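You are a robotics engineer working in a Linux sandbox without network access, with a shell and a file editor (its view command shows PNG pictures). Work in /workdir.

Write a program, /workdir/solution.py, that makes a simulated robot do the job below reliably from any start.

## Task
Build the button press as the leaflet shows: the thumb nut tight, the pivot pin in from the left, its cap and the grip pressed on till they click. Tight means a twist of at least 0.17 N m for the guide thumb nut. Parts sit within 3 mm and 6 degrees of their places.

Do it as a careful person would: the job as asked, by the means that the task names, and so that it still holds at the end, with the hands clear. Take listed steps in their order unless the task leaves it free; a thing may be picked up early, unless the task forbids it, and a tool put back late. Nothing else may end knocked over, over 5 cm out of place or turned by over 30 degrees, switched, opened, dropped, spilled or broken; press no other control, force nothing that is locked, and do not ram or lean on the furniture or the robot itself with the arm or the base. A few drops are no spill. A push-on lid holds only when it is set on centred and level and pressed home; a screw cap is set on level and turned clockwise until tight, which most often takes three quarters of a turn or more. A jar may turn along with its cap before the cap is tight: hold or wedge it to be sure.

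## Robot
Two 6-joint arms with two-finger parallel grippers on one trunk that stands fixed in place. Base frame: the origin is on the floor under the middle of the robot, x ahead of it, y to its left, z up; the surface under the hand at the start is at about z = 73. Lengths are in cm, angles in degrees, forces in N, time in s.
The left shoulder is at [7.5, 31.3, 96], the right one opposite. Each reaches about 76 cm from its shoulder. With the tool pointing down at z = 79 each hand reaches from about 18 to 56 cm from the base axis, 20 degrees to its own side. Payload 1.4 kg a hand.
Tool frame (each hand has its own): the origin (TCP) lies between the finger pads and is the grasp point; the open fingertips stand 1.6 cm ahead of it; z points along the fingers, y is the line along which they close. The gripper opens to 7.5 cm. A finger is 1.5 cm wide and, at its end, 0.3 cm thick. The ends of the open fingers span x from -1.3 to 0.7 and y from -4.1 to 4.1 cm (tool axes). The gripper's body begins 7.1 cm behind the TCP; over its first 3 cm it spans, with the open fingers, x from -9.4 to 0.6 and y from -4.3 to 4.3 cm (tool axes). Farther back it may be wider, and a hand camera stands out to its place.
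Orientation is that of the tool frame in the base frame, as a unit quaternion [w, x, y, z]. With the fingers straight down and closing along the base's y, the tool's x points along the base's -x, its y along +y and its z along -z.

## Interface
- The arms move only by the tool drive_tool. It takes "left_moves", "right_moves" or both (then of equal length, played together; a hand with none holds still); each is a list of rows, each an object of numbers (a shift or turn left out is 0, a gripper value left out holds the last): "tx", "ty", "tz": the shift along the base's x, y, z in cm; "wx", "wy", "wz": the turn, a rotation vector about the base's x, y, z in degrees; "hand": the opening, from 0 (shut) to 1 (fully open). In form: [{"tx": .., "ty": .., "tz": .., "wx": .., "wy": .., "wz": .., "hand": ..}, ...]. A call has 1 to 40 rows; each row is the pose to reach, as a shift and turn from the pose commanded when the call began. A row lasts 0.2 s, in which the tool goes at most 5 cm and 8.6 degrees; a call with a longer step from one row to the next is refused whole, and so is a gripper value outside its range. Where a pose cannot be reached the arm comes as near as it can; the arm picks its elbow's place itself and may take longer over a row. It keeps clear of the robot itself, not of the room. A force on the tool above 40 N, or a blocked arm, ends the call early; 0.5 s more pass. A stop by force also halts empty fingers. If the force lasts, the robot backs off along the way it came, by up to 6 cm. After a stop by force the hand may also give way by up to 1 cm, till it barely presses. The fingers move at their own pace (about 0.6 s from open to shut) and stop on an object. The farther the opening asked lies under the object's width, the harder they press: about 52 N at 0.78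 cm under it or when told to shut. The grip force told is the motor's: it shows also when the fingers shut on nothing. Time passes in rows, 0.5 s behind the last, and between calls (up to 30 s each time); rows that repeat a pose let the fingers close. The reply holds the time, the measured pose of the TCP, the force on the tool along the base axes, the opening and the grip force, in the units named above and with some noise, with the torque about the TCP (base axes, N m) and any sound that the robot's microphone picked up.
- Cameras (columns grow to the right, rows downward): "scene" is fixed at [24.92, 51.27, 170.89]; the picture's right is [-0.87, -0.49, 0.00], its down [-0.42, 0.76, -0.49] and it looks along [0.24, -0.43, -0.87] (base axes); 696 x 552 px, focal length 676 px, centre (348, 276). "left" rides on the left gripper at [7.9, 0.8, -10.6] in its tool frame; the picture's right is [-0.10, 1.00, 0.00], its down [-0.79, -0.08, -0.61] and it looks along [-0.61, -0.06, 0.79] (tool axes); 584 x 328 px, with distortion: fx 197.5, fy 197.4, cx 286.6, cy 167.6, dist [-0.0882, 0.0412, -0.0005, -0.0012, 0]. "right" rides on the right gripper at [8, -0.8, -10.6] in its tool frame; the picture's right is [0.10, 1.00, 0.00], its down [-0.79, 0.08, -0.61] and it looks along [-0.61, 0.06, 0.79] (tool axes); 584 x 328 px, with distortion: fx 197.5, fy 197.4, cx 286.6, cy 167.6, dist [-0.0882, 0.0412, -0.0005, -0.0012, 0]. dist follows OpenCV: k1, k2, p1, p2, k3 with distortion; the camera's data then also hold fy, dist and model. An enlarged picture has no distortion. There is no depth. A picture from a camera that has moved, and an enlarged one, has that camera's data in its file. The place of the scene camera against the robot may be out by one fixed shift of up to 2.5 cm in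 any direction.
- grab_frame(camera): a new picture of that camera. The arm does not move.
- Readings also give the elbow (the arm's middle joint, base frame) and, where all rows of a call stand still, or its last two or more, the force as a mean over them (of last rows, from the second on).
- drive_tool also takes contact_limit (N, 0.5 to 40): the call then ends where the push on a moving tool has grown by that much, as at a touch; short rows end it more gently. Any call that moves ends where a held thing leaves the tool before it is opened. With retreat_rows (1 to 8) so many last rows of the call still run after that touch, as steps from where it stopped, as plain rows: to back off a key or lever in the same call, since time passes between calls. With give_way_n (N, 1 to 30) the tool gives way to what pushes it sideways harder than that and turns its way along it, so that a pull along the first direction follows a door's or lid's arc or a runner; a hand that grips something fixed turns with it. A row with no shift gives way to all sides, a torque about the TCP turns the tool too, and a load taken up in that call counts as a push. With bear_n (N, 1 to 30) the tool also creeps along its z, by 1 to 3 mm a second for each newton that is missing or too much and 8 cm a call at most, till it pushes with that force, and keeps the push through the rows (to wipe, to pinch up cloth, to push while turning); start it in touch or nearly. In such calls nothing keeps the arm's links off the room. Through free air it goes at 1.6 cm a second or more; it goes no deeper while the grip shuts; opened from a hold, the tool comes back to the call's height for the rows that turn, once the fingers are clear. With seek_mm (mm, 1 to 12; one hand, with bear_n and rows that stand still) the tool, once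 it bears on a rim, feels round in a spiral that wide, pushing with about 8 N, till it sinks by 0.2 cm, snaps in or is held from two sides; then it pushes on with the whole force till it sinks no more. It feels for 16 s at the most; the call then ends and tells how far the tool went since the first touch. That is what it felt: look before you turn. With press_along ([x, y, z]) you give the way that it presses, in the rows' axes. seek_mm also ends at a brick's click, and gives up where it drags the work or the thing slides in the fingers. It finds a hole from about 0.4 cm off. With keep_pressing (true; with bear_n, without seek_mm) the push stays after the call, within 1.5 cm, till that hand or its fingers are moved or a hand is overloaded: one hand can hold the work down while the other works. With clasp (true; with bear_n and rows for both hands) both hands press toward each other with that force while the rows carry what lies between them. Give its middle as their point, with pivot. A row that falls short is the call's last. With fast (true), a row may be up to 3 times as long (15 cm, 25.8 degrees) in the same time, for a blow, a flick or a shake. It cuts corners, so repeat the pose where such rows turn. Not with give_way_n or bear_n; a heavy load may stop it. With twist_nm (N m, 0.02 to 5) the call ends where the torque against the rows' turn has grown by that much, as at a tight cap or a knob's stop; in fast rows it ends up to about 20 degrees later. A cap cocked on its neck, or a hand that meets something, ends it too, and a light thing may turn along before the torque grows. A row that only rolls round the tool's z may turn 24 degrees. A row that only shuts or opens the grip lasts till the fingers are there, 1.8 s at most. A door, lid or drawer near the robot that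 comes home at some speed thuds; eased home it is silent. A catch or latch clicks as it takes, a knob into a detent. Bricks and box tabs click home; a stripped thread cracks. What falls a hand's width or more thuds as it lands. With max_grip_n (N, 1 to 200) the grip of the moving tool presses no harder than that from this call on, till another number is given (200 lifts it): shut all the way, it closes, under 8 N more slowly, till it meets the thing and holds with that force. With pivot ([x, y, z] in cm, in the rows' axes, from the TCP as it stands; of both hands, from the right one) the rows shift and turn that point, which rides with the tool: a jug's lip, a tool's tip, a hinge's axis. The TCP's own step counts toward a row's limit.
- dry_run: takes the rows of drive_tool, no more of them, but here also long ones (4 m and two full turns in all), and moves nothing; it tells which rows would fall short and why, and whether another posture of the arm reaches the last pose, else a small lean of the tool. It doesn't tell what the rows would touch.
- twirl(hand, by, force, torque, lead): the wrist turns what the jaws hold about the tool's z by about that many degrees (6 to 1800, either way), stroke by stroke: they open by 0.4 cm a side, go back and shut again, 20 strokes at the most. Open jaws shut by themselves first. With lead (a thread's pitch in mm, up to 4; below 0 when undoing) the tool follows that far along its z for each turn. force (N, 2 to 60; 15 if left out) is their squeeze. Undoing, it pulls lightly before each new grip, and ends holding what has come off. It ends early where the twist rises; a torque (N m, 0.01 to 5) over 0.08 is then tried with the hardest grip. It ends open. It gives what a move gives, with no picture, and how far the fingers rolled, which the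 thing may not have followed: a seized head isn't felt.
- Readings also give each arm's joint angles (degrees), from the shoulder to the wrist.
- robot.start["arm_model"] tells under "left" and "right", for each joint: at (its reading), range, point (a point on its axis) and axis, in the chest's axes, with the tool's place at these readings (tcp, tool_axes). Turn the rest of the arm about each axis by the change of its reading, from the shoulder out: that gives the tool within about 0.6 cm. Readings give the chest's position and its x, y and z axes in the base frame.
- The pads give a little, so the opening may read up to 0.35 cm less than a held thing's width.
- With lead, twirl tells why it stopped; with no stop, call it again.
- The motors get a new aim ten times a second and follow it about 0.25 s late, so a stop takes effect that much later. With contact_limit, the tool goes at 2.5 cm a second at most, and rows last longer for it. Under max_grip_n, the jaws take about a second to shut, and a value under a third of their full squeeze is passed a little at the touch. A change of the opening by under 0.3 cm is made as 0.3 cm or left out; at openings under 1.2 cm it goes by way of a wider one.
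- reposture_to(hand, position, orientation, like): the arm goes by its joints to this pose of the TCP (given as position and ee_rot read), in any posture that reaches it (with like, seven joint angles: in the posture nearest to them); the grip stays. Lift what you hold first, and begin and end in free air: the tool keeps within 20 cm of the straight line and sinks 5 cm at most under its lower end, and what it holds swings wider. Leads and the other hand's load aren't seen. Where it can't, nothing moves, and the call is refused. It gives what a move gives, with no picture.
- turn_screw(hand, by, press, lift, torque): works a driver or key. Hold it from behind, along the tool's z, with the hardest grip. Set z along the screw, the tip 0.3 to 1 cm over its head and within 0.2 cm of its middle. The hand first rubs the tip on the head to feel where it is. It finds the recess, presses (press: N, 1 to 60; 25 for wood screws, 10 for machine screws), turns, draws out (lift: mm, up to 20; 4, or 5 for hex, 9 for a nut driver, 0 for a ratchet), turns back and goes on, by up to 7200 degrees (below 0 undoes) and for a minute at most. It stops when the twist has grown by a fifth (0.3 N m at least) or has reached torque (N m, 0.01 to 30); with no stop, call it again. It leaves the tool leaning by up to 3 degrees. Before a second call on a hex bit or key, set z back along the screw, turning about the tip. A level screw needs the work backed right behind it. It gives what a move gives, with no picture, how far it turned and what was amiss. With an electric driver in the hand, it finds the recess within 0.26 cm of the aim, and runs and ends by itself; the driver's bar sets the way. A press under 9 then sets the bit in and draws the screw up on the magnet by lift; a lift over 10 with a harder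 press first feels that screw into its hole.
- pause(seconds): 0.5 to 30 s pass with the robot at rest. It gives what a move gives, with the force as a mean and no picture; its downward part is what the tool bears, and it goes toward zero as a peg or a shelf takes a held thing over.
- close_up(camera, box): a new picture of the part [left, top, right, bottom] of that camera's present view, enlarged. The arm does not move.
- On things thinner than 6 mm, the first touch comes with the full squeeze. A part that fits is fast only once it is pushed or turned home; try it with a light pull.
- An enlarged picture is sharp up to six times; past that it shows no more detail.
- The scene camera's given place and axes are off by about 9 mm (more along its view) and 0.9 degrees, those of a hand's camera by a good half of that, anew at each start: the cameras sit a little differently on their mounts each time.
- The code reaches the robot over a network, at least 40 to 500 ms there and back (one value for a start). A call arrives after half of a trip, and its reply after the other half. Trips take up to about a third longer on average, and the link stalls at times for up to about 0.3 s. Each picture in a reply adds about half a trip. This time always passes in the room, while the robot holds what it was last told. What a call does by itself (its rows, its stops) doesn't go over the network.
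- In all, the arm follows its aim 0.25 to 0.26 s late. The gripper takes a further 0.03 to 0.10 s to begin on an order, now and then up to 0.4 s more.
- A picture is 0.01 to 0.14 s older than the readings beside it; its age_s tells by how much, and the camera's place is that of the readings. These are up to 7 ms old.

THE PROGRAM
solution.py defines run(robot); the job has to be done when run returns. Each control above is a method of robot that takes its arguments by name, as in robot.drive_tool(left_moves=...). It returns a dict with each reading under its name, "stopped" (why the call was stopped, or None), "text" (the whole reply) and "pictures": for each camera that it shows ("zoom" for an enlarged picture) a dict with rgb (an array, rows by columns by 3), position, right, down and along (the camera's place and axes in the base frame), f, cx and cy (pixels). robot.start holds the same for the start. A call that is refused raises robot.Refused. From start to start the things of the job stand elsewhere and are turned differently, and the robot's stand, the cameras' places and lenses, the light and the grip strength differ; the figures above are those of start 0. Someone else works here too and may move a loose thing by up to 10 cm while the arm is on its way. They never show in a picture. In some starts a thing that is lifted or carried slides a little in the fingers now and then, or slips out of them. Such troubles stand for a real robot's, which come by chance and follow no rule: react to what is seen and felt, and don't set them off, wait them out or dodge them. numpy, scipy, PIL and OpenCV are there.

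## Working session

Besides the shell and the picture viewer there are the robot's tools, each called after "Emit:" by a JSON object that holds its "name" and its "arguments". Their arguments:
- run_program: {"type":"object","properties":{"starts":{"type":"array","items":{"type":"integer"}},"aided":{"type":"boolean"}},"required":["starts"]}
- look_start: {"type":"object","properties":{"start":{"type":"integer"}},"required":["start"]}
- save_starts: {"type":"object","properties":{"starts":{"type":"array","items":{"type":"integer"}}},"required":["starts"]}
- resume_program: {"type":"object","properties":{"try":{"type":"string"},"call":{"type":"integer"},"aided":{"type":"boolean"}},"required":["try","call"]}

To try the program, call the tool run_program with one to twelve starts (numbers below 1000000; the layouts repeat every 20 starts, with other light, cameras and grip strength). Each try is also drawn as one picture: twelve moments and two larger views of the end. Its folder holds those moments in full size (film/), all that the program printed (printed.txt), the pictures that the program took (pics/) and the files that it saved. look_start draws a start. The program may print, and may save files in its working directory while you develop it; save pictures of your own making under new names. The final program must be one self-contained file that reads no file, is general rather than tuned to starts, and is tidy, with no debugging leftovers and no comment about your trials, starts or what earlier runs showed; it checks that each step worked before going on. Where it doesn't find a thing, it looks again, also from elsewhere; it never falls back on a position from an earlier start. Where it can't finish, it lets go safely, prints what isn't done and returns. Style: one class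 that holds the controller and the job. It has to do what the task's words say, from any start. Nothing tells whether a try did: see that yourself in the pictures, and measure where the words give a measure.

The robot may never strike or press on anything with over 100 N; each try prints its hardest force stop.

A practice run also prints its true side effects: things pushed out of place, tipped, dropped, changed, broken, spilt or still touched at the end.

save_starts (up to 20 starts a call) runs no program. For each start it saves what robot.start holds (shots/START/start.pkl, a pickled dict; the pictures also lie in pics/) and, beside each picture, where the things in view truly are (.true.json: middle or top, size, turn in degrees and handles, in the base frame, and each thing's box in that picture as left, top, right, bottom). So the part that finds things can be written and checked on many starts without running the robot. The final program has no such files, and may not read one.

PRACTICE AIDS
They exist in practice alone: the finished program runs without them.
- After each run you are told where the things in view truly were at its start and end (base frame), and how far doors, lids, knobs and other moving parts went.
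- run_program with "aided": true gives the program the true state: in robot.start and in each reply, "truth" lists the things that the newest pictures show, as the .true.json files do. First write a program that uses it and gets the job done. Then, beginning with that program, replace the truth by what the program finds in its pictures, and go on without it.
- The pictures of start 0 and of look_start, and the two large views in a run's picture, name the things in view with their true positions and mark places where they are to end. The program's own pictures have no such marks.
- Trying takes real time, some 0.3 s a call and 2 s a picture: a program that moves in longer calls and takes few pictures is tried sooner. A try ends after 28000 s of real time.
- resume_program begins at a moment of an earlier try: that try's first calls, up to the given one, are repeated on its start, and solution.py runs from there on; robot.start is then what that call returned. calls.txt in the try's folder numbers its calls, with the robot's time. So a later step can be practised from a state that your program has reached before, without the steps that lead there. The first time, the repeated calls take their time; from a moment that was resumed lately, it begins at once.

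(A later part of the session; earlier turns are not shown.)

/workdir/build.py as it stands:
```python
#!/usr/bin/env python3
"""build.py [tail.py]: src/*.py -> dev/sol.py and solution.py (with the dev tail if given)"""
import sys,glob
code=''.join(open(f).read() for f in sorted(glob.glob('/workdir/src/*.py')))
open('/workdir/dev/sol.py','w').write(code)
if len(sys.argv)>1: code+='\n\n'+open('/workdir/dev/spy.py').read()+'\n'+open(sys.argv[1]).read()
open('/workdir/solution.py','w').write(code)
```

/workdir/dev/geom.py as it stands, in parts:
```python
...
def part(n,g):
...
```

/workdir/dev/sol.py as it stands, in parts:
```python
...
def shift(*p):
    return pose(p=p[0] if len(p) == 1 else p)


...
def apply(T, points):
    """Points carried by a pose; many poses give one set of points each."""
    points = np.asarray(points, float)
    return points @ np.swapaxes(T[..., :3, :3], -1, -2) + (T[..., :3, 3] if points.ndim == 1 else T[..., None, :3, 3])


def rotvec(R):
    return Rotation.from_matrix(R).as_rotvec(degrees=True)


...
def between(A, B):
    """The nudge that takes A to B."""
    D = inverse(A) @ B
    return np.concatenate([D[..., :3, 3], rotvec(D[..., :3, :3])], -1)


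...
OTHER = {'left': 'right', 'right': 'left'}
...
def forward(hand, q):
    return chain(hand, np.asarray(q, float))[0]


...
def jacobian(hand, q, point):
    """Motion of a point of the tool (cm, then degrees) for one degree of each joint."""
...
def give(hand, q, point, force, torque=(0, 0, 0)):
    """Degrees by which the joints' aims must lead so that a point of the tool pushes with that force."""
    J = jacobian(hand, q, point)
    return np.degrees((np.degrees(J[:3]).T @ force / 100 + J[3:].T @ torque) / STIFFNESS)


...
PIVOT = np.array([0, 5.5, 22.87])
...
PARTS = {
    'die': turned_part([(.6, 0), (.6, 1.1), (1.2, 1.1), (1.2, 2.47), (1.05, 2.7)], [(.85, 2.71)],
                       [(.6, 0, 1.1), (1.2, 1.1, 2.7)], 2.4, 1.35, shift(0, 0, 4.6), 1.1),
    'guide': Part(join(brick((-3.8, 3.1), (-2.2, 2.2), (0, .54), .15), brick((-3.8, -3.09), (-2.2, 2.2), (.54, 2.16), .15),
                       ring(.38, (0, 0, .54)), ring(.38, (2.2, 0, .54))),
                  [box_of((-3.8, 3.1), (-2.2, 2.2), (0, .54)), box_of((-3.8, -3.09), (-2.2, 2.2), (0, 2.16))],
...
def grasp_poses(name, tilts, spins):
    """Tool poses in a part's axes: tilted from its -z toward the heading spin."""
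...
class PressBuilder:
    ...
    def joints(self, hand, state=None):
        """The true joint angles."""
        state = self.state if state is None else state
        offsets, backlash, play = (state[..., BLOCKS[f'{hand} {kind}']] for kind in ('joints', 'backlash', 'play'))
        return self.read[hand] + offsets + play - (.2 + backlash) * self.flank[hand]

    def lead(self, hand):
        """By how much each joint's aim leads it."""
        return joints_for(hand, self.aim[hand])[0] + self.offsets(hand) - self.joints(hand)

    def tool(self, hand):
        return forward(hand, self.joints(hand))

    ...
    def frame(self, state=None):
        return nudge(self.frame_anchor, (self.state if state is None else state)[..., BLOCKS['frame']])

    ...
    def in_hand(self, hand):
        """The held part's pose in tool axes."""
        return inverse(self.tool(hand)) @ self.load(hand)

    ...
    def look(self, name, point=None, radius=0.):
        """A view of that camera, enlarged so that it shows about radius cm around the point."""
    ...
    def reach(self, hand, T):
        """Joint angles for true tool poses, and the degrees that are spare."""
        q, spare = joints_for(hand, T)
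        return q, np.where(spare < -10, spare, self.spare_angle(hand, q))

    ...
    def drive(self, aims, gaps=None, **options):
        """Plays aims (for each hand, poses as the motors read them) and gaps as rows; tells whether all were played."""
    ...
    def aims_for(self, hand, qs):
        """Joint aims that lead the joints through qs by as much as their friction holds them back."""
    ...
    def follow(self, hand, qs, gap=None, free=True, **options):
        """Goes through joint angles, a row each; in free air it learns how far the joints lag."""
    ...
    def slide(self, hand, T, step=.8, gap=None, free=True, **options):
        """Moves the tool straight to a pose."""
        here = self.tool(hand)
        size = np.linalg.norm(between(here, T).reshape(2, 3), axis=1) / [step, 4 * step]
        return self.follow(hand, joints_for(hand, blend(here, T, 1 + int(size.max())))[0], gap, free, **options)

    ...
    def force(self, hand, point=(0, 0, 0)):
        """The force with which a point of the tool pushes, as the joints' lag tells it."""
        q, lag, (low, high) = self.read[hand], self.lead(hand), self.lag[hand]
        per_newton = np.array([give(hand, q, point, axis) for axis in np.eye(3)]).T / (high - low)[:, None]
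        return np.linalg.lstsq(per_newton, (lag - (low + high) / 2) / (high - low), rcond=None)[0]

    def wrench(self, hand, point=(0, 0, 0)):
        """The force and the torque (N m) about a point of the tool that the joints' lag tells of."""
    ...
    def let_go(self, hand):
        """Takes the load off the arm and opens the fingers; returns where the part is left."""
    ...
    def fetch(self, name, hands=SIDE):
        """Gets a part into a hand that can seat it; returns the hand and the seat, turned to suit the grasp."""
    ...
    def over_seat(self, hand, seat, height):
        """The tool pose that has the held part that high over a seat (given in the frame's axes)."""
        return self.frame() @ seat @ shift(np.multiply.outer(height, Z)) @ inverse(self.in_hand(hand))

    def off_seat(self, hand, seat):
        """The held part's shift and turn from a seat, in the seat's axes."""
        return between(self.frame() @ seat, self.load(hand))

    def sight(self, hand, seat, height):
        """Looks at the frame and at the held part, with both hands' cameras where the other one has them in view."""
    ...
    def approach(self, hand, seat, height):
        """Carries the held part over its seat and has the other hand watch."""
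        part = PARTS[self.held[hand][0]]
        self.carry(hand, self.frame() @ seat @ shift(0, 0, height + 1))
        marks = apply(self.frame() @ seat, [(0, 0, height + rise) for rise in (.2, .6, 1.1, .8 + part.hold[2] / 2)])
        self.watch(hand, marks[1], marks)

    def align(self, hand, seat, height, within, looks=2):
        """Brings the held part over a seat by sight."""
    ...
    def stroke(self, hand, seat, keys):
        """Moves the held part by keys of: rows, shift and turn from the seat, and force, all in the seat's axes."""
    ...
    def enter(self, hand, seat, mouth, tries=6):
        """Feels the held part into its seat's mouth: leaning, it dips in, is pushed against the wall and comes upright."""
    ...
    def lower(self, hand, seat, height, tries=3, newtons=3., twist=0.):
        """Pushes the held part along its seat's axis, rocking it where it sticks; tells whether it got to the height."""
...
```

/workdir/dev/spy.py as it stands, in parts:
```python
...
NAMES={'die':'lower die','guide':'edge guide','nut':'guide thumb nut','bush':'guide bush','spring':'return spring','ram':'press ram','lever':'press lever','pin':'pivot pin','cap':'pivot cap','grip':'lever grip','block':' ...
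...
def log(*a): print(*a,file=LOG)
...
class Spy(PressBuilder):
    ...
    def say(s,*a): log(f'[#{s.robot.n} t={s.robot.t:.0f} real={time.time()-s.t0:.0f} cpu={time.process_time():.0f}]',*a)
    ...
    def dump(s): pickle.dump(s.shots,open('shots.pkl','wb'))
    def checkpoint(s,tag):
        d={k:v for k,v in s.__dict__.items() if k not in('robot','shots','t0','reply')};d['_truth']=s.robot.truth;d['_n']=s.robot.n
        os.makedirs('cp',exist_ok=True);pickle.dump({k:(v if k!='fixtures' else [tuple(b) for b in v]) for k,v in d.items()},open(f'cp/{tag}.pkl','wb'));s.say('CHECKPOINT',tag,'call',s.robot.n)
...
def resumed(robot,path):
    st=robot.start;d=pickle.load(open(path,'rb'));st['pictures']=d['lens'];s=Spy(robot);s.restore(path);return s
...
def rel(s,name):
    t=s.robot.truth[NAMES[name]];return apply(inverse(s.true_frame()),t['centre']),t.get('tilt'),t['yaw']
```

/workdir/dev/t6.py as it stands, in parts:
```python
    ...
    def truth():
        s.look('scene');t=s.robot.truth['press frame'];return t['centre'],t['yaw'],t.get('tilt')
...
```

```bash
cd /workdir; cat > dev/t7b.py <<'EOF'
def run(robot):
    s=resumed(robot,'/workdir/runs/023_start12/cp/tight.pkl');part=PARTS['nut']
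    try:
        h,tilt,low,n='right',55.,110,8
        G=grasp_poses('nut',np.full(2*n+1,tilt),low+np.arange(2*n+1)*5.)[::-1]
        for k,(F,tw) in enumerate([(25,.1),(25,.15),(25,.15),(25,.15),(25,.2),(25,.25),(25,.3),(25,.4),(25,.5),(50,.5),(50,.6),(50,.8)]):
            T=s.frame()@part.seat@shift(0,0,.1);qs=s.reach(h,T@G)[0]
            back=qs[::-2];gaps=np.r_[3.3,[3.3]*(len(back)),0]
            aims=forward(h,s.aims_for(h,np.r_[back,back[-1:]])[0])
            s.drive({h:np.r_[s.aim[h][None],aims]},{h:gaps},max_grip_n=F)
            s.follow(h,qs[1:],free=False,twist_nm=tw);r=s.reply
            w=s.wrench(h,(0,0,.7));off=between(T@G[-1],s.tool(h))
            s.look(h,T[:3,3],3);t=s.robot.truth[NAMES['nut']];s.say(k,F,tw,'w',w.round(2),'lead',s.lead(h),'off',np.linalg.norm(off[3:]).round(1),r[h+'_torque'],r[h+'_gripper_force'],s.gap[h],t['centre'][2],t['yaw'],s.robot.truth['press frame']['yaw'])
        s.checkpoint('tight')
    finally: s.dump()
EOF
python build.py dev/t7b.py
```

```text
(no output)
```

Emit:
{"name": "resume_program", "arguments": {"try": "023_start12", "call": 224, "aided": true}}

```text
start 12: the program ran to its end; ended at 668 s after 36 calls; force stops 0; side effects: press nut is still touched; picture: runs/025_start12/film.png
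truly, at the start (base frame, cm): press frame middle [54.0, -9.7, 85.1], turned -91.0 degrees; lower die middle [47.6, 16.0, 76.4], turned -117.0 degrees; guide bush middle [38.1, 2.4, 74.8], turned 161.0 degrees; return spring middle [53.1, 6.9, 74.2], turned -116.0 degrees; press ram middle [59.6, 26.8, 78.0], turned 88.0 degrees; press lever middle [41.1, -35.8, 74.0], turned -2.0 degrees; pivot pin middle [50.1, 20.9, 77.0], turned -117.0 degrees; edge guide middle [59.1, -28.4, 74.1], turned 142.0 degrees; pivot cap middle [42.8, -23.5, 73.8], turned -103.0 degrees; lever grip middle [51.7, -53.9, 74.4], turned -112.0 degrees; guide thumb nut middle [58.4, -36.2, 73.9], turned -70.0 degrees; die block middle [50.1, 20.9, 74.6], turned -117.0 degrees; pink coat button middle [61.2, 53.2, 74.2], turned 146.0 degrees; blue coat button middle [61.3, 57.5, 74.2], turned -82.0 degrees
truly, at the end (base frame, cm): press frame middle [54.0, -9.7, 85.1], turned -91.0 degrees; lower die middle [49.7, -7.8, 78.9], turned -169.0 degrees; guide bush middle [38.1, 2.4, 74.8], turned 161.0 degrees; return spring middle [53.1, 6.9, 74.2], turned -116.0 degrees; press ram middle [59.6, 26.8, 78.0], turned 88.0 degrees; press lever middle [41.1, -35.8, 74.0], turned -2.0 degrees; pivot pin middle [50.0, 21.0, 77.0], turned -118.0 degrees; edge guide middle [49.6, -14.2, 79.8], turned -90.0 degrees; pivot cap middle [42.8, -23.5, 73.8], turned -103.0 degrees; guide thumb nut middle [49.7, -14.5, 80.2], turned -74.0 degrees; die block middle [50.0, 21.0, 74.6], turned -118.0 degrees
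```

```bash
cd /workdir; cat runs/025_start12/log.txt
```

```text
[#227 t=544 real=12 cpu=1] 0 25 0.1 w [-2.57  1.17  1.95 -0.24 -0.13 -0.49] lead [ 0.56 -1.    0.11  0.22 -1.26 -0.64] off 1.0 [0.02, 0.09, 0.05] 21.4 2.42 80.3 85.0 -91.0
[#230 t=557 real=26 cpu=1] 1 25 0.15 w [-3.07  0.71  1.52 -0.11 -0.51 -0.37] lead [ 0.49 -0.87  0.33 -0.97 -0.87  0.  ] off 0.4 [-0.02, 0.07, 0.11] 22.1 2.34 80.3 5.0 -91.0
   ! #232 drive_tool stopped in row 12 (right hand): the torque grew by the amount asked; the commanded pose is now the measured one ['stopped in row 12 (right hand): the torque grew by the amount asked; the commanded pose is now the measured one']
[#233 t=567 real=36 cpu=1] 2 25 0.15 w [-0.24  0.92 -0.9   0.08 -0.21 -0.22] lead [ 0.07 -0.31  0.37 -0.34  0.02 -0.07] off 26.8 [0.13, -0.02, 0.01] 21.8 2.42 80.2 -48.0 -91.0
   ! #235 drive_tool stopped in row 4 (right hand): the torque grew by the amount asked; the commanded pose is now the measured one ['stopped in row 4 (right hand): the torque grew by the amount asked; the commanded pose is now the measured one']
[#236 t=576 real=42 cpu=1] 3 25 0.15 w [ 0.26  1.12 -1.   -0.01 -0.02 -0.19] lead [ 0.03 -0.49  0.7  -0.26 -0.01 -0.01] off 68.0 [0.08, 0.09, -0.03] 22.0 2.34 80.2 -49.0 -91.0
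   ! #238 drive_tool stopped in row 4 (right hand): the torque grew by the amount asked; the commanded pose is now the measured one ['stopped in row 4 (right hand): the torque grew by the amount asked; the commanded pose is now the measured one']
[#239 t=585 real=49 cpu=1] 4 25 0.2 w [ 0.29  1.16 -1.02  0.01 -0.04 -0.2 ] lead [ 0.05 -0.52  0.74 -0.46 -0.04 -0.16] off 63.9 [0.12, 0.1, -0.07] 22.4 2.34 80.2 -52.0 -91.0
[#242 t=598 real=60 cpu=1] 5 25 0.25 w [-3.76  1.33  2.07 -0.19 -0.33 -0.72] lead [ 0.66 -1.02  0.41  0.04 -1.77 -1.41] off 1.6 [0.03, 0.07, 0.11] 22.2 2.34 80.2 -57.0 -91.0
[#245 t=611 real=72 cpu=1] 6 25 0.3 w [-4.41  1.03  2.63 -0.18 -0.35 -0.71] lead [ 0.57 -1.16  0.43  0.23 -1.54 -1.27] off 1.6 [-0.02, -0.07, 0.01] 22.3 2.34 80.2 -58.0 -91.0
[#248 t=623 real=82 cpu=1] 7 25 0.4 w [-4.42  0.56  2.71 -0.1  -0.38 -0.56] lead [ 0.47 -1.21  0.45  0.04 -1.1  -1.02] off 1.1 [0.14, 0.03, 0.08] 22.4 2.38 80.2 -58.0 -91.0
[#251 t=633 real=92 cpu=1] 8 25 0.5 w [-4.32  0.64  2.78 -0.11 -0.32 -0.56] lead [ 0.49 -1.18  0.44 -0.02 -1.16 -1.07] off 1.1 [-0.14, 0.04, 0.1] 20.6 2.38 80.2 -59.0 -91.0
[#254 t=644 real=102 cpu=1] 9 50 0.5 w [-4.21  2.06  2.94 -0.32 -0.2  -1.01] lead [ 0.87 -1.2   0.19  0.48 -2.48 -2.18] off 2.5 [0.03, 0.08, 0.24] 48.0 2.38 80.2 -70.0 -91.0
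[#257 t=656 real=112 cpu=1] 10 50 0.6 w [-4.44  1.3   3.27 -0.22 -0.09 -0.84] lead [ 0.68 -1.24  0.36  0.72 -1.94 -2.11] off 2.4 [-0.02, -0.01, 0.3] 48.5 2.38 80.2 -72.0 -91.0
[#260 t=668 real=124 cpu=1] 11 50 0.8 w [-4.49  1.53  2.51 -0.16 -0.31 -0.94] lead [ 0.76 -1.15  0.55  0.22 -2.29 -2.42] off 2.7 [-0.03, 0.02, 0.3] 47.2 2.38 80.2 -74.0 -91.0
[#260 t=668 real=124 cpu=1] CHECKPOINT tight call 260
```

```bash
cd /workdir; grep -n "CHECKPOINT\|TROUBLE\|plan\|done" runs/022_start3/log.txt runs/022_start12/log.txt; tail -45 runs/022_start3/log.txt
```

```text
runs/022_start3/log.txt:11:[#29 t=66 real=45 cpu=8] CHECKPOINT cal call 29
runs/022_start3/log.txt:12:[#29 t=66 real=45 cpu=9] TROUBLE no way to bring the die to its place
runs/022_start3/log.txt:13:[#29 t=66 real=45 cpu=9] plan guide right 15 None
runs/022_start3/log.txt:30:[#61 t=111 real=84 cpu=11] CHECKPOINT guide_in call 61
runs/022_start3/log.txt:31:[#65 t=114 real=86 cpu=11] done guide (array([ 6.33, -0.1 ,  6.8 ]), 0, -87.0)
runs/022_start3/log.txt:32:[#65 t=114 real=86 cpu=11] CHECKPOINT guide call 65
runs/022_start3/log.txt:33:[#65 t=114 real=86 cpu=11] plan nut right 0 None
runs/022_start3/log.txt:38:[#77 t=131 real=95 cpu=11] TROUBLE the nut slipped out of the right hand
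runs/022_start3/log.txt:39:[#77 t=131 real=96 cpu=11] plan bush left 55 None
runs/022_start3/log.txt:54:[#105 t=172 real=132 cpu=13] CHECKPOINT bush_in call 105
runs/022_start3/log.txt:55:[#109 t=175 real=135 cpu=13] done bush (array([ 0.03,  0.03, 16.5 ]), 0, -96.0)
runs/022_start3/log.txt:56:[#109 t=175 real=135 cpu=13] CHECKPOINT bush call 109
runs/022_start3/log.txt:57:[#109 t=175 real=135 cpu=13] plan spring right 25 None
runs/022_start3/log.txt:72:[#137 t=217 real=166 cpu=14] CHECKPOINT spring_in call 137
runs/022_start3/log.txt:73:[#141 t=221 real=169 cpu=14] done spring (array([ 0.11, -0.37, 19.5 ]), 0, 3.0)
runs/022_start3/log.txt:74:[#141 t=221 real=169 cpu=14] CHECKPOINT spring call 141
runs/022_start3/log.txt:75:[#141 t=221 real=169 cpu=14] plan ram left 55 None
runs/022_start3/log.txt:103:[#197 t=284 real=237 cpu=17] CHECKPOINT ram_in call 197
runs/022_start3/log.txt:104:[#201 t=287 real=241 cpu=17] done ram (array([-0.08, -0.06, 16.7 ]), 0, 104.0)
runs/022_start3/log.txt:105:[#201 t=287 real=241 cpu=17] CHECKPOINT ram call 201
runs/022_start3/log.txt:106:[#201 t=287 real=241 cpu=17] plan lever right 25 None
runs/022_start3/log.txt:148:[#282 t=391 real=385 cpu=20] TROUBLE the lever does not go in
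runs/022_start12/log.txt:10:[#27 t=64 real=42 cpu=7] CHECKPOINT cal call 27
runs/022_start12/log.txt:11:[#27 t=64 real=42 cpu=7] plan die left 40 [33. -2.]
runs/022_start12/log.txt:17:[#44 t=99 real=65 cpu=8] plan die right 35 None
runs/022_start12/log.txt:31:[#68 t=144 real=100 cpu=10] CHECKPOINT die_in call 68
runs/022_start12/log.txt:32:[#72 t=148 real=103 cpu=10] done die (array([-0.07, -0.08,  5.9 ]), 0, -169.0)
runs/022_start12/log.txt:33:[#72 t=148 real=103 cpu=10] CHECKPOINT die call 72
runs/022_start12/log.txt:34:[#72 t=148 real=103 cpu=10] plan guide right 35 [ 36.74 -58.24]
runs/022_start12/log.txt:40:[#91 t=184 real=130 cpu=11] plan guide right 25 None
runs/022_start12/log.txt:66:[#137 t=253 real=198 cpu=13] CHECKPOINT guide_in call 137
runs/022_start12/log.txt:67:[#141 t=257 real=202 cpu=14] done guide (array([ 6.33, -0.07,  6.8 ]), 0, -91.0)
runs/022_start12/log.txt:68:[#141 t=257 real=202 cpu=14] CHECKPOINT guide call 141
runs/022_start12/log.txt:69:[#141 t=257 real=202 cpu=14] plan nut right 15 None
runs/022_start12/log.txt:84:[#168 t=295 real=239 cpu=15] CHECKPOINT nut_in call 168
runs/022_start12/log.txt:85:[#172 t=300 real=243 cpu=15] done nut (array([ 6.63, -0.07,  7.8 ]), 0, -44.0)
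runs/022_start12/log.txt:86:[#172 t=300 real=243 cpu=15] CHECKPOINT nut call 172
runs/022_start12/log.txt:87:[#172 t=300 real=243 cpu=15] plan bush right 45 None
runs/022_start12/log.txt:101:[#197 t=342 real=283 cpu=16] CHECKPOINT bush_in call 197
runs/022_start12/log.txt:102:[#201 t=346 real=286 cpu=17] done bush (array([ 0.03, -0.08, 16.5 ]), 0, 127.0)
runs/022_start12/log.txt:103:[#201 t=346 real=286 cpu=17] CHECKPOINT bush call 201
runs/022_start12/log.txt:104:[#201 t=346 real=287 cpu=17] TROUBLE no way to bring the spring to its place
runs/022_start12/log.txt:105:[#201 t=346 real=287 cpu=17] plan ram left 65 None
runs/022_start12/log.txt:134:[#258 t=418 real=354 cpu=19] CHECKPOINT ram_in call 258
runs/022_start12/log.txt:135:[#262 t=423 real=358 cpu=19] done ram (array([-0.07, -0.08, 14.3 ]), 0, 48.0)
runs/022_start12/log.txt:136:[#262 t=423 real=358 cpu=19] CHECKPOINT ram call 262
runs/022_start12/log.txt:137:[#262 t=423 real=358 cpu=19] plan lever right 35 None
runs/022_start12/log.txt:166:[#323 t=507 real=475 cpu=23] TROUBLE frame
[#201 t=287 real=241 cpu=17] CHECKPOINT ram call 201
[#201 t=287 real=241 cpu=17] plan lever right 25 None
   v62 lever loose True 0.75 [ 0.12  0.05 -0.02]
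   v63 lever loose True 0.72 [-0.    0.03 -0.08]
   v64 right held True 0.70 [0.05 0.17 0.03] [-0.08  0.16 -0.13]
[#211 t=306 real=253 cpu=17] take right lever True gap 1.58 [  6.  22. 133.  23.  25.  81.]
   v65 right frame ok 0.71 [ 0.   -0.   -0.01  0.    0.01 -0.  ]
   v66 right held True 0.72 [ 0.01 -0.   -0.  ] [ 0.   -0.21 -0.03]
   settle 0.195 in 4
   v67 right frame ok 0.65 [ 0.    0.   -0.01  0.    0.    0.  ]
   v68 right held True 0.71 [ 0.07  0.01 -0.02] [-0.05 -0.   -0.09]
   settle 0.245 in 4
   #227 enter [ 0.19 -0.15  2.81] -> [ 0.17 -1.19  0.05 -4.31 -0.28  0.14] [-0.3 -0.7  0.8]
   v69 right frame ok 0.66 [ 0.    0.   -0.01  0.    0.   -0.  ]
   v70 right held True 0.75 [0.01 0.03 0.08] [ 0.68  0.06 -0.09]
   settle 0.108 in 4
   v71 right frame ok 0.69 [-0.01  0.01 -0.    0.01  0.01  0.  ]
   v72 right held True 0.72 [-0.01 -0.02 -0.01] [ 0.07 -0.12 -0.03]
   #238 enter [-0.02  0.03  2.91] -> [ 0.17 -1.27  0.49 -3.82 -1.25  0.32] [ 1.   0.2 -1.8]
   v73 right frame ok 0.67 [-0.  0. -0.  0.  0.  0.]
   v74 right held True 0.73 [-0.    0.02  0.01] [0.17 0.   0.02]
   settle 0.049 in 3
   v75 right frame ok 0.70 [-0.    0.   -0.01  0.    0.    0.  ]
   v76 right held True 0.73 [0.01 0.01 0.01] [ 0.05 -0.08 -0.01]
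   #248 enter [-0.01  0.07  2.84] -> [ 0.14 -0.98  0.09 -3.94 -0.59 -0.36] [-0.6 -0.2  1. ]
   v77 right frame ok 0.65 [-0.  0. -0.  0.  0.  0.]
   v78 right held True 0.74 [0.   0.03 0.06] [ 0.58  0.05 -0.01]
   settle 0.065 in 3
   v79 right frame ok 0.70 [-0.  0. -0.  0.  0.  0.]
   v80 right held True 0.74 [ 0.01 -0.02 -0.01] [-0.   -0.07 -0.05]
   settle 0.055 in 3
   #261 enter [ 0.05 -0.03  2.95] -> [ 0.2  -0.94  0.94 -3.01 -1.01  0.33] [ 1.3  0.4 -2.9]
   v81 right frame ok 0.70 [-0.   -0.   -0.01 -0.    0.   -0.  ]
   v82 right held True 0.72 [ 0.01  0.   -0.01] [ 0.1  -0.01 -0.02]
   v83 right frame ok 0.69 [-0. -0. -0.  0.  0. -0.]
   v84 right held True 0.74 [-0.01 -0.01  0.  ] [ 0.08 -0.05  0.01]
   #269 enter [-0.09  0.07  2.98] -> [ 0.07 -1.03  0.05 -3.75 -0.41 -0.04] [-0.7 -0.6  1.1]
   v85 right frame ok 0.65 [ 0.  0. -0.  0. -0.  0.]
   v86 right held True 0.72 [-0.    0.03  0.09] [ 0.71  0.1  -0.02]
   settle 0.066 in 3
   v87 right frame ok 0.70 [-0.  0. -0.  0.  0.  0.]
   v88 right held True 0.74 [-0.01 -0.   -0.  ] [ 0.06 -0.02 -0.01]
   #281 enter [-0.07 -0.04  2.74] -> [-0.01 -0.83  0.81 -3.17 -1.2   0.34] [ 2.2  0.6 -5.2]
[#282 t=391 real=385 cpu=20] TROUBLE the lever does not go in
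   v89 right held True 0.77 [0.07 0.04 0.  ] [-0.07  0.33  0.03]
```

```bash
cd /workdir; cat > dev/t8.py <<'EOF'
def lever(s):
    name='lever';part=PARTS[name];h,seat=s.fetch(name);s.approach(h,seat,part.depth)
    for k in range(4):
        s.align(h,seat,2.9,.1);w=(-1)**k
        off=s.stroke(h,seat,[[3,-.2*w,0,2.8,0,8*w,0,0,0,0],[4,-.2*w,0,2.2,0,8*w,0,0,0,-1],[4,0,0,2.,0,8*w,0,1.5*w,0,-1],[5,0,0,1.6,0,0,0,.7*w,0,-1],[4,0,0,.6,0,0,0,0,0,-.5]])
        if off[2]<1.6: break
        s.slide(h,s.over_seat(h,seat,3.2),.4,free=False)
    s.align(h,seat,.25,.06,3);s.say('before',s.off_seat(h,seat))
    s.stroke(h,seat,[[3,0,0,-.1,0,0,0,0,0,0],[2,0,0,-.1,0,0,0,0,0,0]]);s.sight(h,seat,1);s.say('at',s.off_seat(h,seat));s.seat=seat;s.checkpoint('lever_in')
    s.let_go(h);s.seated[name]=part.seat;s.slide(h,s.tool(h)@shift(0,0,-2.5),.6)
    s.look(OTHER[h],apply(s.frame(),PIVOT),3);s.look(OTHER[h],apply(s.frame(),PIVOT),10);s.say('done',rel(s,name),rel(s,'ram'));s.checkpoint(name)
def pin(s):
    name='pin';part=PARTS[name];h,seat=s.fetch(name,['left']);s.approach(h,seat,part.depth)
    s.enter(h,seat,5.);s.seat=seat;s.checkpoint('pin_entered');s.sight(h,seat,4);s.say(s.off_seat(h,seat))
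    ok=s.lower(h,seat,0);s.sight(h,seat,1);s.say('pin',ok,s.off_seat(h,seat),rel(s,'pin'),rel(s,'lever'));s.checkpoint('pin_in')
def run(robot):
    s=resumed(robot,'/workdir/runs/022_start3/cp/ram.pkl')
    try:
        lever(s);pin(s)
    finally: s.dump()
EOF
python build.py dev/t8.py
```

```text
(no output)
```

Emit:
{"name": "resume_program", "arguments": {"try": "022_start3", "call": 201, "aided": true}}

```text
start 3: the program ran to its end; ended at 440 s after 160 calls; force stops 0; side effects: press pivot is still touched; picture: runs/026_start3/film.png
truly, at the start (base frame, cm): press frame middle [49.3, -12.7, 85.1], turned -87.0 degrees; lower die middle [45.3, 7.1, 76.4], turned -87.0 degrees; guide bush middle [34.0, 21.4, 74.8], turned -100.0 degrees; return spring middle [29.9, -4.2, 74.2], turned 41.0 degrees; press ram middle [52.9, 21.7, 78.0], turned 144.0 degrees; press lever middle [34.8, -25.6, 74.0], turned -2.0 degrees; pivot pin middle [45.1, 12.6, 77.0], turned -87.0 degrees; edge guide middle [39.9, -54.3, 74.1], turned -12.0 degrees; pivot cap middle [49.3, -30.1, 73.8], turned 38.0 degrees; lever grip middle [56.9, -38.7, 74.4], turned 19.0 degrees; guide thumb nut middle [32.7, -42.9, 73.9], turned -13.0 degrees; pink coat button middle [56.2, 48.2, 74.2], turned 146.0 degrees; die block middle [45.1, 12.6, 74.6], turned -87.0 degrees; blue coat button middle [56.3, 52.5, 74.2], turned -82.0 degrees; black coat button middle [60.5, 48.1, 74.2], turned 12.0 degrees; teal coat button middle [60.3, 52.4, 74.2], turned -28.0 degrees
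truly, at the end (base frame, cm): press frame middle [49.3, -12.7, 85.1], turned -87.0 degrees; lower die middle [45.3, 7.1, 76.4], turned -87.0 degrees; guide bush middle [44.9, -11.1, 89.5], turned -102.0 degrees; return spring middle [44.9, -11.1, 92.5], turned -3.0 degrees; press ram middle [44.9, -11.1, 89.7], turned 104.0 degrees; press lever middle [42.9, -11.4, 95.7], turned -87.0 degrees; pivot pin middle [50.5, -10.8, 95.8], turned 2.0 degrees; edge guide middle [45.2, -17.5, 79.8], turned -87.0 degrees; pivot cap middle [49.3, -30.1, 73.8], turned 38.0 degrees; lever grip middle [56.9, -38.7, 74.4], turned 19.0 degrees; guide thumb nut middle [34.9, -44.4, 74.3], turned 53.0 degrees; die block middle [45.1, 12.6, 74.6], turned -87.0 degrees; leaflet middle [77.5, 7.7, 86.3], turned -99.0 degrees
```

```bash
cd /workdir; cat runs/026_start3/log.txt
```

```text
[#201 t=287 real=0 cpu=1] plan lever right 25 None
   v0 lever loose True 0.74 [ 0.15  0.01 -0.03]
   v1 lever loose True 0.75 [-0.07  0.14 -0.07]
   v2 right held True 0.71 [0.04 0.17 0.01] [-0.21  0.2  -0.16]
[#211 t=300 real=9 cpu=1] take right lever True gap 1.58 [  6.  22. 132.  24.  25.  81.]
   v3 right frame ok 0.73 [ 0.   -0.   -0.02  0.    0.   -0.  ]
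   v4 right held True 0.74 [ 0.01  0.02 -0.  ] [-0.   -0.14 -0.01]
   v5 left frame ok 0.68 [ 0.01 -0.01 -0.   -0.01 -0.01  0.03]
   v6 left held True 0.75 [0.01 0.02 0.02] [-0.39 -0.   -0.04]
   settle 0.181 in 4
   v7 right frame ok 0.66 [-0.   -0.   -0.01  0.    0.01 -0.  ]
   v8 right held True 0.72 [ 0.01 -0.   -0.02] [ 0.01 -0.   -0.02]
   v9 left frame ok 0.68 [ 0.   -0.01 -0.   -0.01 -0.01  0.02]
   v10 left held True 0.74 [ 0.    0.02 -0.  ] [ 0.    0.01 -0.02]
   settle 0.275 in 4
   #233 lever [ 0.   -0.26  2.63] -> [ 0.02 -0.46  0.53 -1.05  0.39  0.16] [ 0.9 -0.2 -0.6]
   v11 right frame ok 0.69 [-0.    0.   -0.01  0.    0.    0.  ]
   v12 right held True 0.74 [-0.01  0.   -0.  ] [0.12 0.03 0.09]
   v13 left frame ok 0.68 [ 0.02  0.   -0.   -0.01 -0.01 -0.01]
   v14 left held True 0.77 [ 0.   -0.02  0.04] [ 0.07  0.03 -0.  ]
   settle 0.252 in 4
[#241 t=338 real=63 cpu=3] before [ 0.19 -0.17  0.22 -1.07  0.17  0.21]
   #242 lever [ 0.19 -0.17  0.22] -> [ 0.1   0.12  0.03 -0.26  0.04  0.23] [ 0.8  0.2 -1. ]
   v15 right frame ok 0.70 [-0.  0. -0.  0.  0. -0.]
   v16 right held True 0.74 [ 0.    0.   -0.01] [ 0.01  0.05 -0.04]
   v17 left frame ok 0.63 [ 0.02  0.   -0.   -0.01 -0.01 -0.01]
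   v18 left held True 0.69 [ 0.01 -0.02  0.05] [ 0.16  0.04 -0.01]
[#246 t=339 real=67 cpu=3] at [ 0.04  0.13 -0.02 -0.04  0.24  0.29]
[#246 t=339 real=67 cpu=3] CHECKPOINT lever_in call 246
[#251 t=343 real=71 cpu=3] done (array([ 0.02, -1.97, 22.7 ]), 90, -87.0) (array([-0.08, -0.06, 16.7 ]), 0, 104.0)
[#251 t=343 real=71 cpu=3] CHECKPOINT lever call 251
[#251 t=343 real=71 cpu=3] plan pin left 40 None
   v21 pin loose True 0.51 [-0.33  0.64 -0.22]
   v22 pin loose True 0.49 [-0.21 -0.02  0.03]
   v23 left held True 0.67 [ 0.04  0.08 -0.09] [-0.25 -0.36 -0.21]
[#262 t=354 real=79 cpu=4] take left pin True gap 1.85 [-26.  15. 126.  -1.   3.   4.]
   v24 left frame ok 0.61 [-0.07 -0.01 -0.07 -0.   -0.05  0.03]
   v25 left held True 0.65 [ 0.01  0.06 -0.05] [0.   0.25 0.22]
   v26 right frame ok 0.59 [-0.01  0.01 -0.   -0.    0.    0.01]
   v27 right held True 0.60 [ 0.09  0.08 -0.03] [ 0.01  0.06 -0.11]
   settle 0.078 in 4
   v28 left frame ok 0.60 [ 0.    0.    0.    0.   -0.   -0.01]
   v29 left held True 0.65 [ 0.04 -0.05 -0.04] [-0.02  0.04 -0.05]
   v30 right frame ok 0.59 [-0.    0.   -0.01  0.    0.01  0.  ]
   v31 right held True 0.57 [-0.01 -0.    0.01] [-0.01  0.   -0.09]
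   #280 enter [-0.05 -0.01  5.68] -> [ 1.01  1.93  4.91  1.91 -1.    2.46] [ 1.5 -5.3  1.3]
   v32 left frame ok 0.63 [-0.02 -0.01 -0.01  0.   -0.01  0.02]
   v33 left held True 0.62 [-0.    0.01 -0.02] [-0.01  0.11  0.06]
   v34 right frame ok 0.59 [-0.  0. -0.  0.  0.  0.]
   v35 right held True 0.55 [-0.01 -0.05 -0.  ] [-0.   -0.   -0.28]
   v36 left frame ok 0.58 [ 0.01  0.01 -0.   -0.    0.   -0.02]
   v37 left held True 0.62 [0.01 0.03 0.03] [0.04 0.04 0.02]
   v38 right frame ok 0.60 [-0.  0. -0.  0.  0.  0.]
   v39 right held True 0.53 [ 0.03  0.01 -0.01] [ 0.01  0.04 -0.  ]
   #292 enter [-0.01  0.07  5.61] -> [-0.06  0.03  4.76 -0.77  0.18 -0.12] [ 0.2 -4.  -0.9]
   v40 left frame ok 0.60 [ 0.01  0.    0.    0.   -0.   -0.01]
   v41 left held True 0.63 [-0.    0.02 -0.03] [-0.01  0.32  0.13]
   v42 right frame ok 0.60 [-0.  0. -0.  0.  0.  0.]
   v43 right held True 0.60 [-0.05 -0.06  0.01] [-0.01 -0.06 -0.3 ]
   settle 0.243 in 4
   v44 left frame ok 0.60 [-0. -0. -0. -0. -0.  0.]
   v45 left held True 0.63 [-0.02  0.    0.03] [-0.01 -0.02  0.03]
   v46 right frame ok 0.59 [-0.  0. -0.  0.  0.  0.]
   v47 right held True 0.59 [-0.   -0.02 -0.  ] [ 0.    0.   -0.04]
   settle 0.062 in 4
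   #311 enter [0.04 0.02 5.68] -> [-0.06  0.47  4.98  0.61  0.42  0.71] [ 3.  -8.2 -0.1]
   v48 left frame ok 0.61 [ 0.   -0.    0.01  0.    0.    0.  ]
   v49 left held True 0.61 [-0.02  0.02 -0.04] [-0.07  0.05  0.1 ]
   v50 right frame ok 0.60 [-0.  0. -0.  0.  0.  0.]
   v51 right held True 0.60 [-0.   -0.02  0.  ] [ 0.   -0.04 -0.08]
   settle 0.084 in 3
   v52 left frame ok 0.61 [ 0.01  0.    0.    0.   -0.   -0.01]
   v53 left held True 0.65 [-0.    0.    0.01] [ 0.01 -0.05  0.03]
   v54 right frame ok 0.59 [-0.  0. -0.  0.  0.  0.]
   v55 right held True 0.57 [-0.01 -0.    0.  ] [-0.01 -0.    0.03]
   #325 enter [0.05 0.09 5.49] -> [-0.05  0.39  4.97  1.06  0.12  0.68] [ 2.9 -7.8  0.6]
   v56 left frame ok 0.60 [ 0.  0.  0.  0.  0. -0.]
   v57 left held True 0.63 [ 0.    0.01 -0.  ] [-0.    0.02  0.07]
   v58 right frame ok 0.59 [-0.  0. -0.  0.  0.  0.]
   v59 right held True 0.59 [ 0.02  0.01 -0.  ] [ 0.   -0.04 -0.02]
   v60 left frame ok 0.60 [ 0.01  0.    0.   -0.    0.   -0.  ]
   v61 left held True 0.67 [-0.    0.    0.01] [ 0.   -0.06  0.03]
   v62 right frame ok 0.59 [-0.  0. -0.  0.  0.  0.]
   v63 right held True 0.55 [-0.03 -0.01  0.01] [-0.01 -0.03 -0.05]
   #337 enter [ 0.09 -0.02  5.49] -> [-0.3  -0.08  4.99 -0.38  0.94 -0.27] [ 2.9 -8.3 -1.1]
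   v64 left frame ok 0.60 [ 0.  0.  0.  0.  0. -0.]
   v65 left held True 0.64 [ 0.01  0.   -0.01] [-0.02 -0.07  0.02]
   v66 right frame ok 0.59 [-0.  0. -0.  0.  0.  0.]
   v67 right held True 0.62 [0.   0.01 0.  ] [ 0.   -0.04 -0.04]
   settle 0.024 in 3
   v68 left frame ok 0.59 [ 0. -0. -0. -0. -0. -0.]
   v69 left held True 0.67 [-0.  0. -0.] [-0.02  0.01  0.06]
   v70 right frame ok 0.59 [-0.  0. -0.  0.  0.  0.]
   v71 right held True 0.56 [-0.01 -0.01  0.  ] [-0.   -0.01 -0.03]
   #351 enter [ 0.03 -0.1   5.49] -> [ 0.05  0.13  4.28 -0.48 -0.46 -0.32] [-2.9  1.3 -0. ]
[#351 t=431 real=180 cpu=10] CHECKPOINT pin_entered call 351
   v72 left frame ok 0.60 [ 0.  0. -0. -0.  0. -0.]
   v73 left held True 0.60 [ 0.02 -0.03  0.  ] [ 0.    0.05 -0.18]
   v74 right frame ok 0.58 [-0.  0.  0.  0. -0.  0.]
   v75 right held True 0.71 [0.01 0.   0.01] [ 0.   -0.07 -0.05]
[#355 t=431 real=183 cpu=10] [ 0.16  0.08  4.24 -0.38 -0.45 -0.42]
   #356 lower [0.16 0.08 4.24] -> [ 0.    0.05  0.28  0.07 -0.57 -0.47] [ 0.1 -3.6  0.2]
   #357 lower [0.   0.05 0.28] -> [ 0.03  0.01 -0.03  0.68 -0.07 -0.22] [ 0.7 -3.5  0.7]
   v76 left frame ok 0.57 [ 0.    0.   -0.   -0.    0.   -0.01]
   v77 left held True 0.65 [ 0.   -0.01  0.01] [-0.   -0.07 -0.15]
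   v78 right frame ok 0.63 [-0. -0.  0. -0. -0.  0.]
   v79 right held True 0.66 [-0.02  0.01 -0.01] [-0.    0.1   0.06]
[#361 t=440 real=200 cpu=11] pin True [ 0.2   0.   -0.02  0.74 -0.27 -0.11] (array([-0.08,  5.55, 22.8 ]), 91, 2.0) (array([ 0.12, -2.07, 22.7 ]), 90, -87.0)
[#361 t=440 real=200 cpu=11] CHECKPOINT pin_in call 361
```

```bash
cd /workdir; cat > dev/t9.py <<'EOF'
def nudge_to(s,hand,T,point,axis,force,within=.06):
    weight=np.diag([1/within]*3+[1/.9]*3);weight[:3,:3]-=.5*np.outer(axis,axis)/within
    q,here=s.joints(hand),s.tool(hand)
    error=weight@np.r_[apply(T,point)-apply(here,point),rotvec(T[:3,:3]@here[:3,:3].T)]
    J=weight@jacobian(hand,q,point);choices=[(error@error,np.zeros(6))]
    for pattern in range(1,64):
        used=(pattern>>np.arange(6))&1>0;step=np.zeros(6);step[used]=np.linalg.lstsq(J[:,used],error,rcond=1e-3)[0]
        if np.abs(step[used]).min()>.17: choices.append((np.sum((error-J@step)**2)+.13**2*np.sum(J[:,used]**2),step))
    q2=q+min(choices,key=lambda c:c[0])[1]
    aims=s.aims_for(hand,q2[None])[0]+give(hand,q,point,force)
    s.drive({hand:forward(hand,aims)})
def run(robot):
    s=resumed(robot,'/workdir/runs/026_start3/cp/pin_entered.pkl');h='left';seat=s.seat;mouth=5.
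    try:
        for trial in range(12):
            mode=trial%3
            off=s.off_seat(h,seat);s.slide(h,s.over_seat(h,seat@shift(off[:3]*[1,1,0]),6.),.4,free=False)
            s.slide(h,s.over_seat(h,seat@shift(s.random.normal(size=3)*[.5,.5,0]),6.3),.5)
            s.align(h,seat,mouth+.3,.06,2 if trial%3==0 else 1);axis=(s.frame()@seat)[:3,2];P=s.in_hand(h)[:3,3]
            log('TRIAL',trial,'mode',mode,s.off_seat(h,seat))
            F=(2.5,4,4)[mode]
            if mode<2:
                nudge_to(s,h,s.over_seat(h,seat,mouth-.15),P,axis,-axis*1.);log('  touch',s.off_seat(h,seat))
                for k in range(8):
                    off=s.off_seat(h,seat)
                    if off[2]<mouth-.45: break
                    aim=-off[:3]*[.4,.4,0]+s.random.normal(size=3)*[.05,.05,0]*(k>1)
                    nudge_to(s,h,s.over_seat(h,seat@shift(aim),off[2]-.1),P,axis,-axis*F);log('  step',s.off_seat(h,seat),s.force(h,P).round(1))
            else:
                nudge_to(s,h,s.over_seat(h,seat,mouth-.15),P,axis,-axis*1.);log('  touch',s.off_seat(h,seat))
                for k in range(4):
                    off=s.off_seat(h,seat)
                    if off[2]<mouth-.45: break
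                    keys=[np.r_[1,0,0,off[2]-.1,2.5*np.cos(a),2.5*np.sin(a),0,0,0,-F] for a in np.arange(12)*np.pi/3]+[np.r_[2,0,0,off[2]-.1,0,0,0,0,0,-F]]
                    s.stroke(h,seat,keys)
    finally: s.dump()
EOF
python build.py dev/t9.py
```

```text
(no output)
```

Emit:
{"name": "resume_program", "arguments": {"try": "026_start3", "call": 351, "aided": true}}

```text
start 3: the program ran to its end; ended at 589 s after 222 calls; force stops 0; side effects: press pivot is still touched; picture: runs/027_start3/film.png
truly, at the start (base frame, cm): press frame middle [49.3, -12.7, 85.1], turned -87.0 degrees; lower die middle [45.3, 7.1, 76.4], turned -87.0 degrees; guide bush middle [34.0, 21.4, 74.8], turned -100.0 degrees; return spring middle [29.9, -4.2, 74.2], turned 41.0 degrees; press ram middle [52.9, 21.7, 78.0], turned 144.0 degrees; press lever middle [34.8, -25.6, 74.0], turned -2.0 degrees; pivot pin middle [45.1, 12.6, 77.0], turned -87.0 degrees; edge guide middle [39.9, -54.3, 74.1], turned -12.0 degrees; pivot cap middle [49.3, -30.1, 73.8], turned 38.0 degrees; lever grip middle [56.9, -38.7, 74.4], turned 19.0 degrees; guide thumb nut middle [32.7, -42.9, 73.9], turned -13.0 degrees; pink coat button middle [56.2, 48.2, 74.2], turned 146.0 degrees; die block middle [45.1, 12.6, 74.6], turned -87.0 degrees; blue coat button middle [56.3, 52.5, 74.2], turned -82.0 degrees; black coat button middle [60.5, 48.1, 74.2], turned 12.0 degrees; teal coat button middle [60.3, 52.4, 74.2], turned -28.0 degrees
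truly, at the end (base frame, cm): press frame middle [49.3, -12.7, 85.1], turned -87.0 degrees; lower die middle [45.3, 7.1, 76.4], turned -87.0 degrees; guide bush middle [44.9, -11.1, 89.5], turned -102.0 degrees; return spring middle [44.9, -11.1, 92.5], turned -3.0 degrees; press ram middle [44.9, -11.1, 89.7], turned 104.0 degrees; press lever middle [43.0, -11.3, 95.7], turned -87.0 degrees; pivot pin middle [50.2, -6.5, 95.9], turned 3.0 degrees; edge guide middle [45.2, -17.5, 79.8], turned -87.0 degrees; pivot cap middle [49.3, -30.1, 73.8], turned 38.0 degrees; lever grip middle [56.9, -38.7, 74.4], turned 19.0 degrees; guide thumb nut middle [34.9, -44.4, 74.3], turned 53.0 degrees; die block middle [45.1, 12.6, 74.6], turned -87.0 degrees; leaflet middle [77.5, 7.7, 86.3], turned -99.0 degrees
```

```bash
cd /workdir; grep -v "^   v\|settle" runs/027_start3/log.txt
```

```text
TRIAL 0 mode 0 [ 0.06 -0.03  5.21 -0.2  -0.16 -0.68]
  touch [-0.1   0.11  4.79 -0.41 -0.24 -0.33]
  step [-0.06  0.12  4.74 -0.53 -0.4  -0.21] [ 0.5 -2.3  0.2]
  step [-0.06  0.13  4.73 -0.5  -0.4  -0.23] [ 1.  -3.   0.2]
  step [-0.07  0.09  4.7  -0.52 -0.4  -0.31] [ 0.8 -2.9  0.5]
  step [-0.06  0.12  4.68 -0.72 -0.43  0.01] [ 0.6 -2.6  0.1]
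  step [-0.01  0.12  4.62 -0.71 -0.65 -0.18] [ 0.2 -2.2  0. ]
  step [-0.04  0.07  4.56 -0.66 -0.75 -0.33] [ 0.5 -2.4  0.7]
  step [-0.03  0.09  4.54 -0.91 -0.68  0.22] [ 0.  -2.2  0.3]
TRIAL 1 mode 1 [ 0.03  0.05  5.26  0.26 -0.22 -0.04]
  touch [-0.06  0.02  4.86 -0.51 -0.4   0.59]
  step [-0.1   0.06  4.78 -0.35 -0.37  0.37] [ 0.8 -4.2 -0. ]
  step [-0.1   0.05  4.79 -0.37 -0.35  0.49] [ 1.3 -5.   0.1]
  step [-0.05  0.02  4.74 -0.53 -0.58  0.28] [ 0.3 -3.8 -0.2]
  step [-0.11 -0.02  4.65 -0.58 -0.62  0.15] [-0.4 -3.   0.1]
  step [-0.11 -0.05  4.48 -0.41 -0.95 -0.7 ] [-0.  -3.  -0.2]
TRIAL 2 mode 2 [-0.    0.01  5.3  -0.54  0.31  0.64]
  touch [-0.06 -0.    4.88 -0.65 -0.18 -0.31]
   #405 run [-0.06 -0.    4.88] -> [-0.07  0.04  4.5   0.01 -0.96 -0.14] [-3.   1.   1.1]
TRIAL 3 mode 0 [-0.03 -0.03  5.44 -0.93  0.11 -0.78]
  touch [-0.12 -0.25  5.08  0.43  0.89 -0.07]
  step [-0.1  -0.22  5.05  0.53  0.84 -0.2 ] [-0.1 -2.4 -0.8]
  step [-0.12 -0.21  5.05  0.54  0.84 -0.21] [ 0.  -2.5 -0.8]
  step [-0.13 -0.23  5.04  0.46  0.85 -0.13] [ 0.  -2.5 -0.6]
  step [-0.12 -0.22  5.04  0.47  0.85 -0.14] [ 0.1 -2.5 -0.8]
  step [-0.11 -0.21  5.06  0.55  0.79  0.06] [-0.6 -2.  -0.5]
  step [-0.07  0.14  4.91  1.2   0.6  -0.13] [-0.5 -1.3 -0.4]
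  step [-0.08 -0.01  4.85  0.58  0.58  0.36] [ 0.3 -2.1  0.2]
  step [-0.06  0.06  4.84  1.1   0.52 -0.48] [ 1.1 -3.5 -0.2]
TRIAL 4 mode 1 [-0.05  0.11  5.34  0.47 -0.36 -0.44]
  touch [-0.04  0.04  4.88 -0.45 -0.88  0.18]
  step [-0.11  0.05  4.81 -0.51 -0.75  0.19] [-0.  -3.6  0.1]
  step [-0.04  0.08  4.79 -0.4  -0.96  0.11] [ 0.9 -4.4  0.1]
  step [-0.06  0.07  4.76 -0.64 -0.8   0.33] [ 0.2 -3.8  0.3]
  step [-0.04  0.07  4.74 -0.54 -0.93  0.35] [ 0.8 -4.3  0.3]
  step [-0.05  0.04  4.63 -0.75 -1.04  0.39] [ 0.2 -3.4 -0.1]
  step [-0.07  0.07  4.58 -0.77 -0.94  0.29] [ 0.1 -3.6  0.3]
  step [-0.08  0.05  4.54 -0.83 -1.13  0.37] [-0.4 -3.2  0.4]
TRIAL 5 mode 2 [ 0.03 -0.01  5.29 -0.24  0.11  0.3 ]
  touch [ 0.02  0.07  4.84 -0.47 -0.45  0.29]
   #463 run [0.02 0.07 4.84] -> [-0.02  0.1   4.33  0.29 -0.83 -0.15] [-3.   1.5  1.3]
TRIAL 6 mode 0 [-0.01  0.01  5.32  0.32 -0.15  0.52]
  touch [ 0.08  0.02  4.9   0.01 -0.96  0.31]
  step [ 0.04  0.02  4.86 -0.13 -0.82  0.7 ] [-0.7 -1.5  0.4]
  step [-0.01 -0.04  4.8  -0.08 -0.98 -0.01] [-0.5 -1.7  0.3]
  step [-0.02 -0.03  4.79 -0.02 -0.91  0.02] [ 0.2 -2.6  0.1]
  step [ 0.   -0.01  4.8   0.11 -1.04 -0.32] [ 0.  -2.5 -0. ]
  step [-0.01 -0.02  4.8   0.09 -1.02 -0.2 ] [ 0.1 -2.5  0.2]
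  step [-0.02 -0.04  4.79  0.   -1.01 -0.12] [ 0.  -2.3  0.2]
  step [-0.02 -0.04  4.76 -0.05 -1.01 -0.06] [-0.9 -1.5  0.2]
  step [ 0.01 -0.02  4.71 -0.03 -1.08 -0.16] [-0.3 -1.9  0.1]
TRIAL 7 mode 1 [-0.02  0.08  5.31  0.29  0.13  0.07]
  touch [-0.05 -0.03  4.94 -0.26 -0.3  -0.01]
  step [-0.14  0.04  4.83  0.01 -0.26 -0.28] [-0.1 -3.4  0.1]
  step [-0.08  0.05  4.8  -0.05 -0.37 -0.28] [ 0.9 -4.4 -0.1]
  step [-0.04  0.06  4.8  -0.09 -0.58 -0.34] [ 1.1 -4.6  0.1]
  step [-0.09  0.04  4.75 -0.13 -0.37 -0.13] [ 0.3 -3.8  0.5]
  step [-0.01  0.06  4.72 -0.28 -0.61 -0.03] [ 0.5 -3.7  0.3]
  step [-0.04  0.04  4.63 -0.46 -0.73  0.09] [ 0.3 -3.4  0.4]
  step [-0.02  0.03  4.51 -0.51 -0.8   0.15] [-0.5 -2.7  0.5]
TRIAL 8 mode 2 [ 0.11 -0.07  5.38 -0.16 -0.39 -0.03]
  touch [-0.04  0.02  4.85 -0.51 -0.55  0.38]
   #520 run [-0.04  0.02  4.85] -> [-0.08  0.05  4.45  0.34 -1.08 -0.49] [-2.8  0.9  1.4]
TRIAL 9 mode 0 [ 0.03 -0.03  5.37 -0.09 -0.45  0.33]
  touch [-0.07  0.02  4.84 -0.59 -0.66  0.81]
  step [-0.05  0.04  4.8  -0.52 -0.82  0.52] [ 0.4 -2.5 -0.1]
  step [-0.1   0.04  4.76 -0.47 -0.78  0.53] [ 0.  -2.3  0.2]
  step [-0.08  0.05  4.71 -0.29 -0.98 -0.03] [ 0.4 -2.4  0.4]
  step [-0.04  0.05  4.71 -0.38 -0.95  0.16] [ 0.9 -3.   0.1]
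  step [-0.08  0.03  4.7  -0.38 -0.9   0.14] [ 0.1 -2.4  0.1]
  step [-0.07  0.04  4.69 -0.38 -0.91  0.13] [ 0.1 -2.4  0.1]
  step [-0.06  0.04  4.7  -0.36 -0.95  0.14] [ 1.1 -3.2  0.2]
  step [-0.05  0.05  4.69 -0.39 -0.98  0.14] [-0.  -2.2  0.2]
TRIAL 10 mode 1 [-0.03 -0.03  5.22 -0.02  0.41  0.02]
  touch [ 0.01  0.06  4.84 -0.09 -0.1   0.15]
  step [-0.07  0.08  4.78 -0.16  0.02  0.26] [ 0.1 -3.6  0.4]
  step [-0.06  0.1   4.77 -0.14  0.05  0.26] [ 1.2 -4.7  0.2]
  step [-0.07  0.09  4.77 -0.14  0.02  0.24] [ 0.1 -3.8  0.5]
  step [-0.05  0.11  4.76 -0.14 -0.04  0.17] [ 1.1 -4.5  0.3]
  step [-0.04  0.05  4.57 -0.54 -0.36  0.34] [-0.4 -2.2  0.4]
  step [ 0.02  0.12  4.44 -0.16 -0.64 -0.15] [ 0.3 -3.3  0.1]
TRIAL 11 mode 2 [ 0.01  0.05  5.29  0.13 -0.13  0.03]
  touch [-0.11  0.06  4.92 -0.27 -0.18  0.62]
   #573 run [-0.11  0.06  4.92] -> [-0.11  0.07  4.39  0.29 -1.09 -0.17] [-3.3  2.1  1.6]
```

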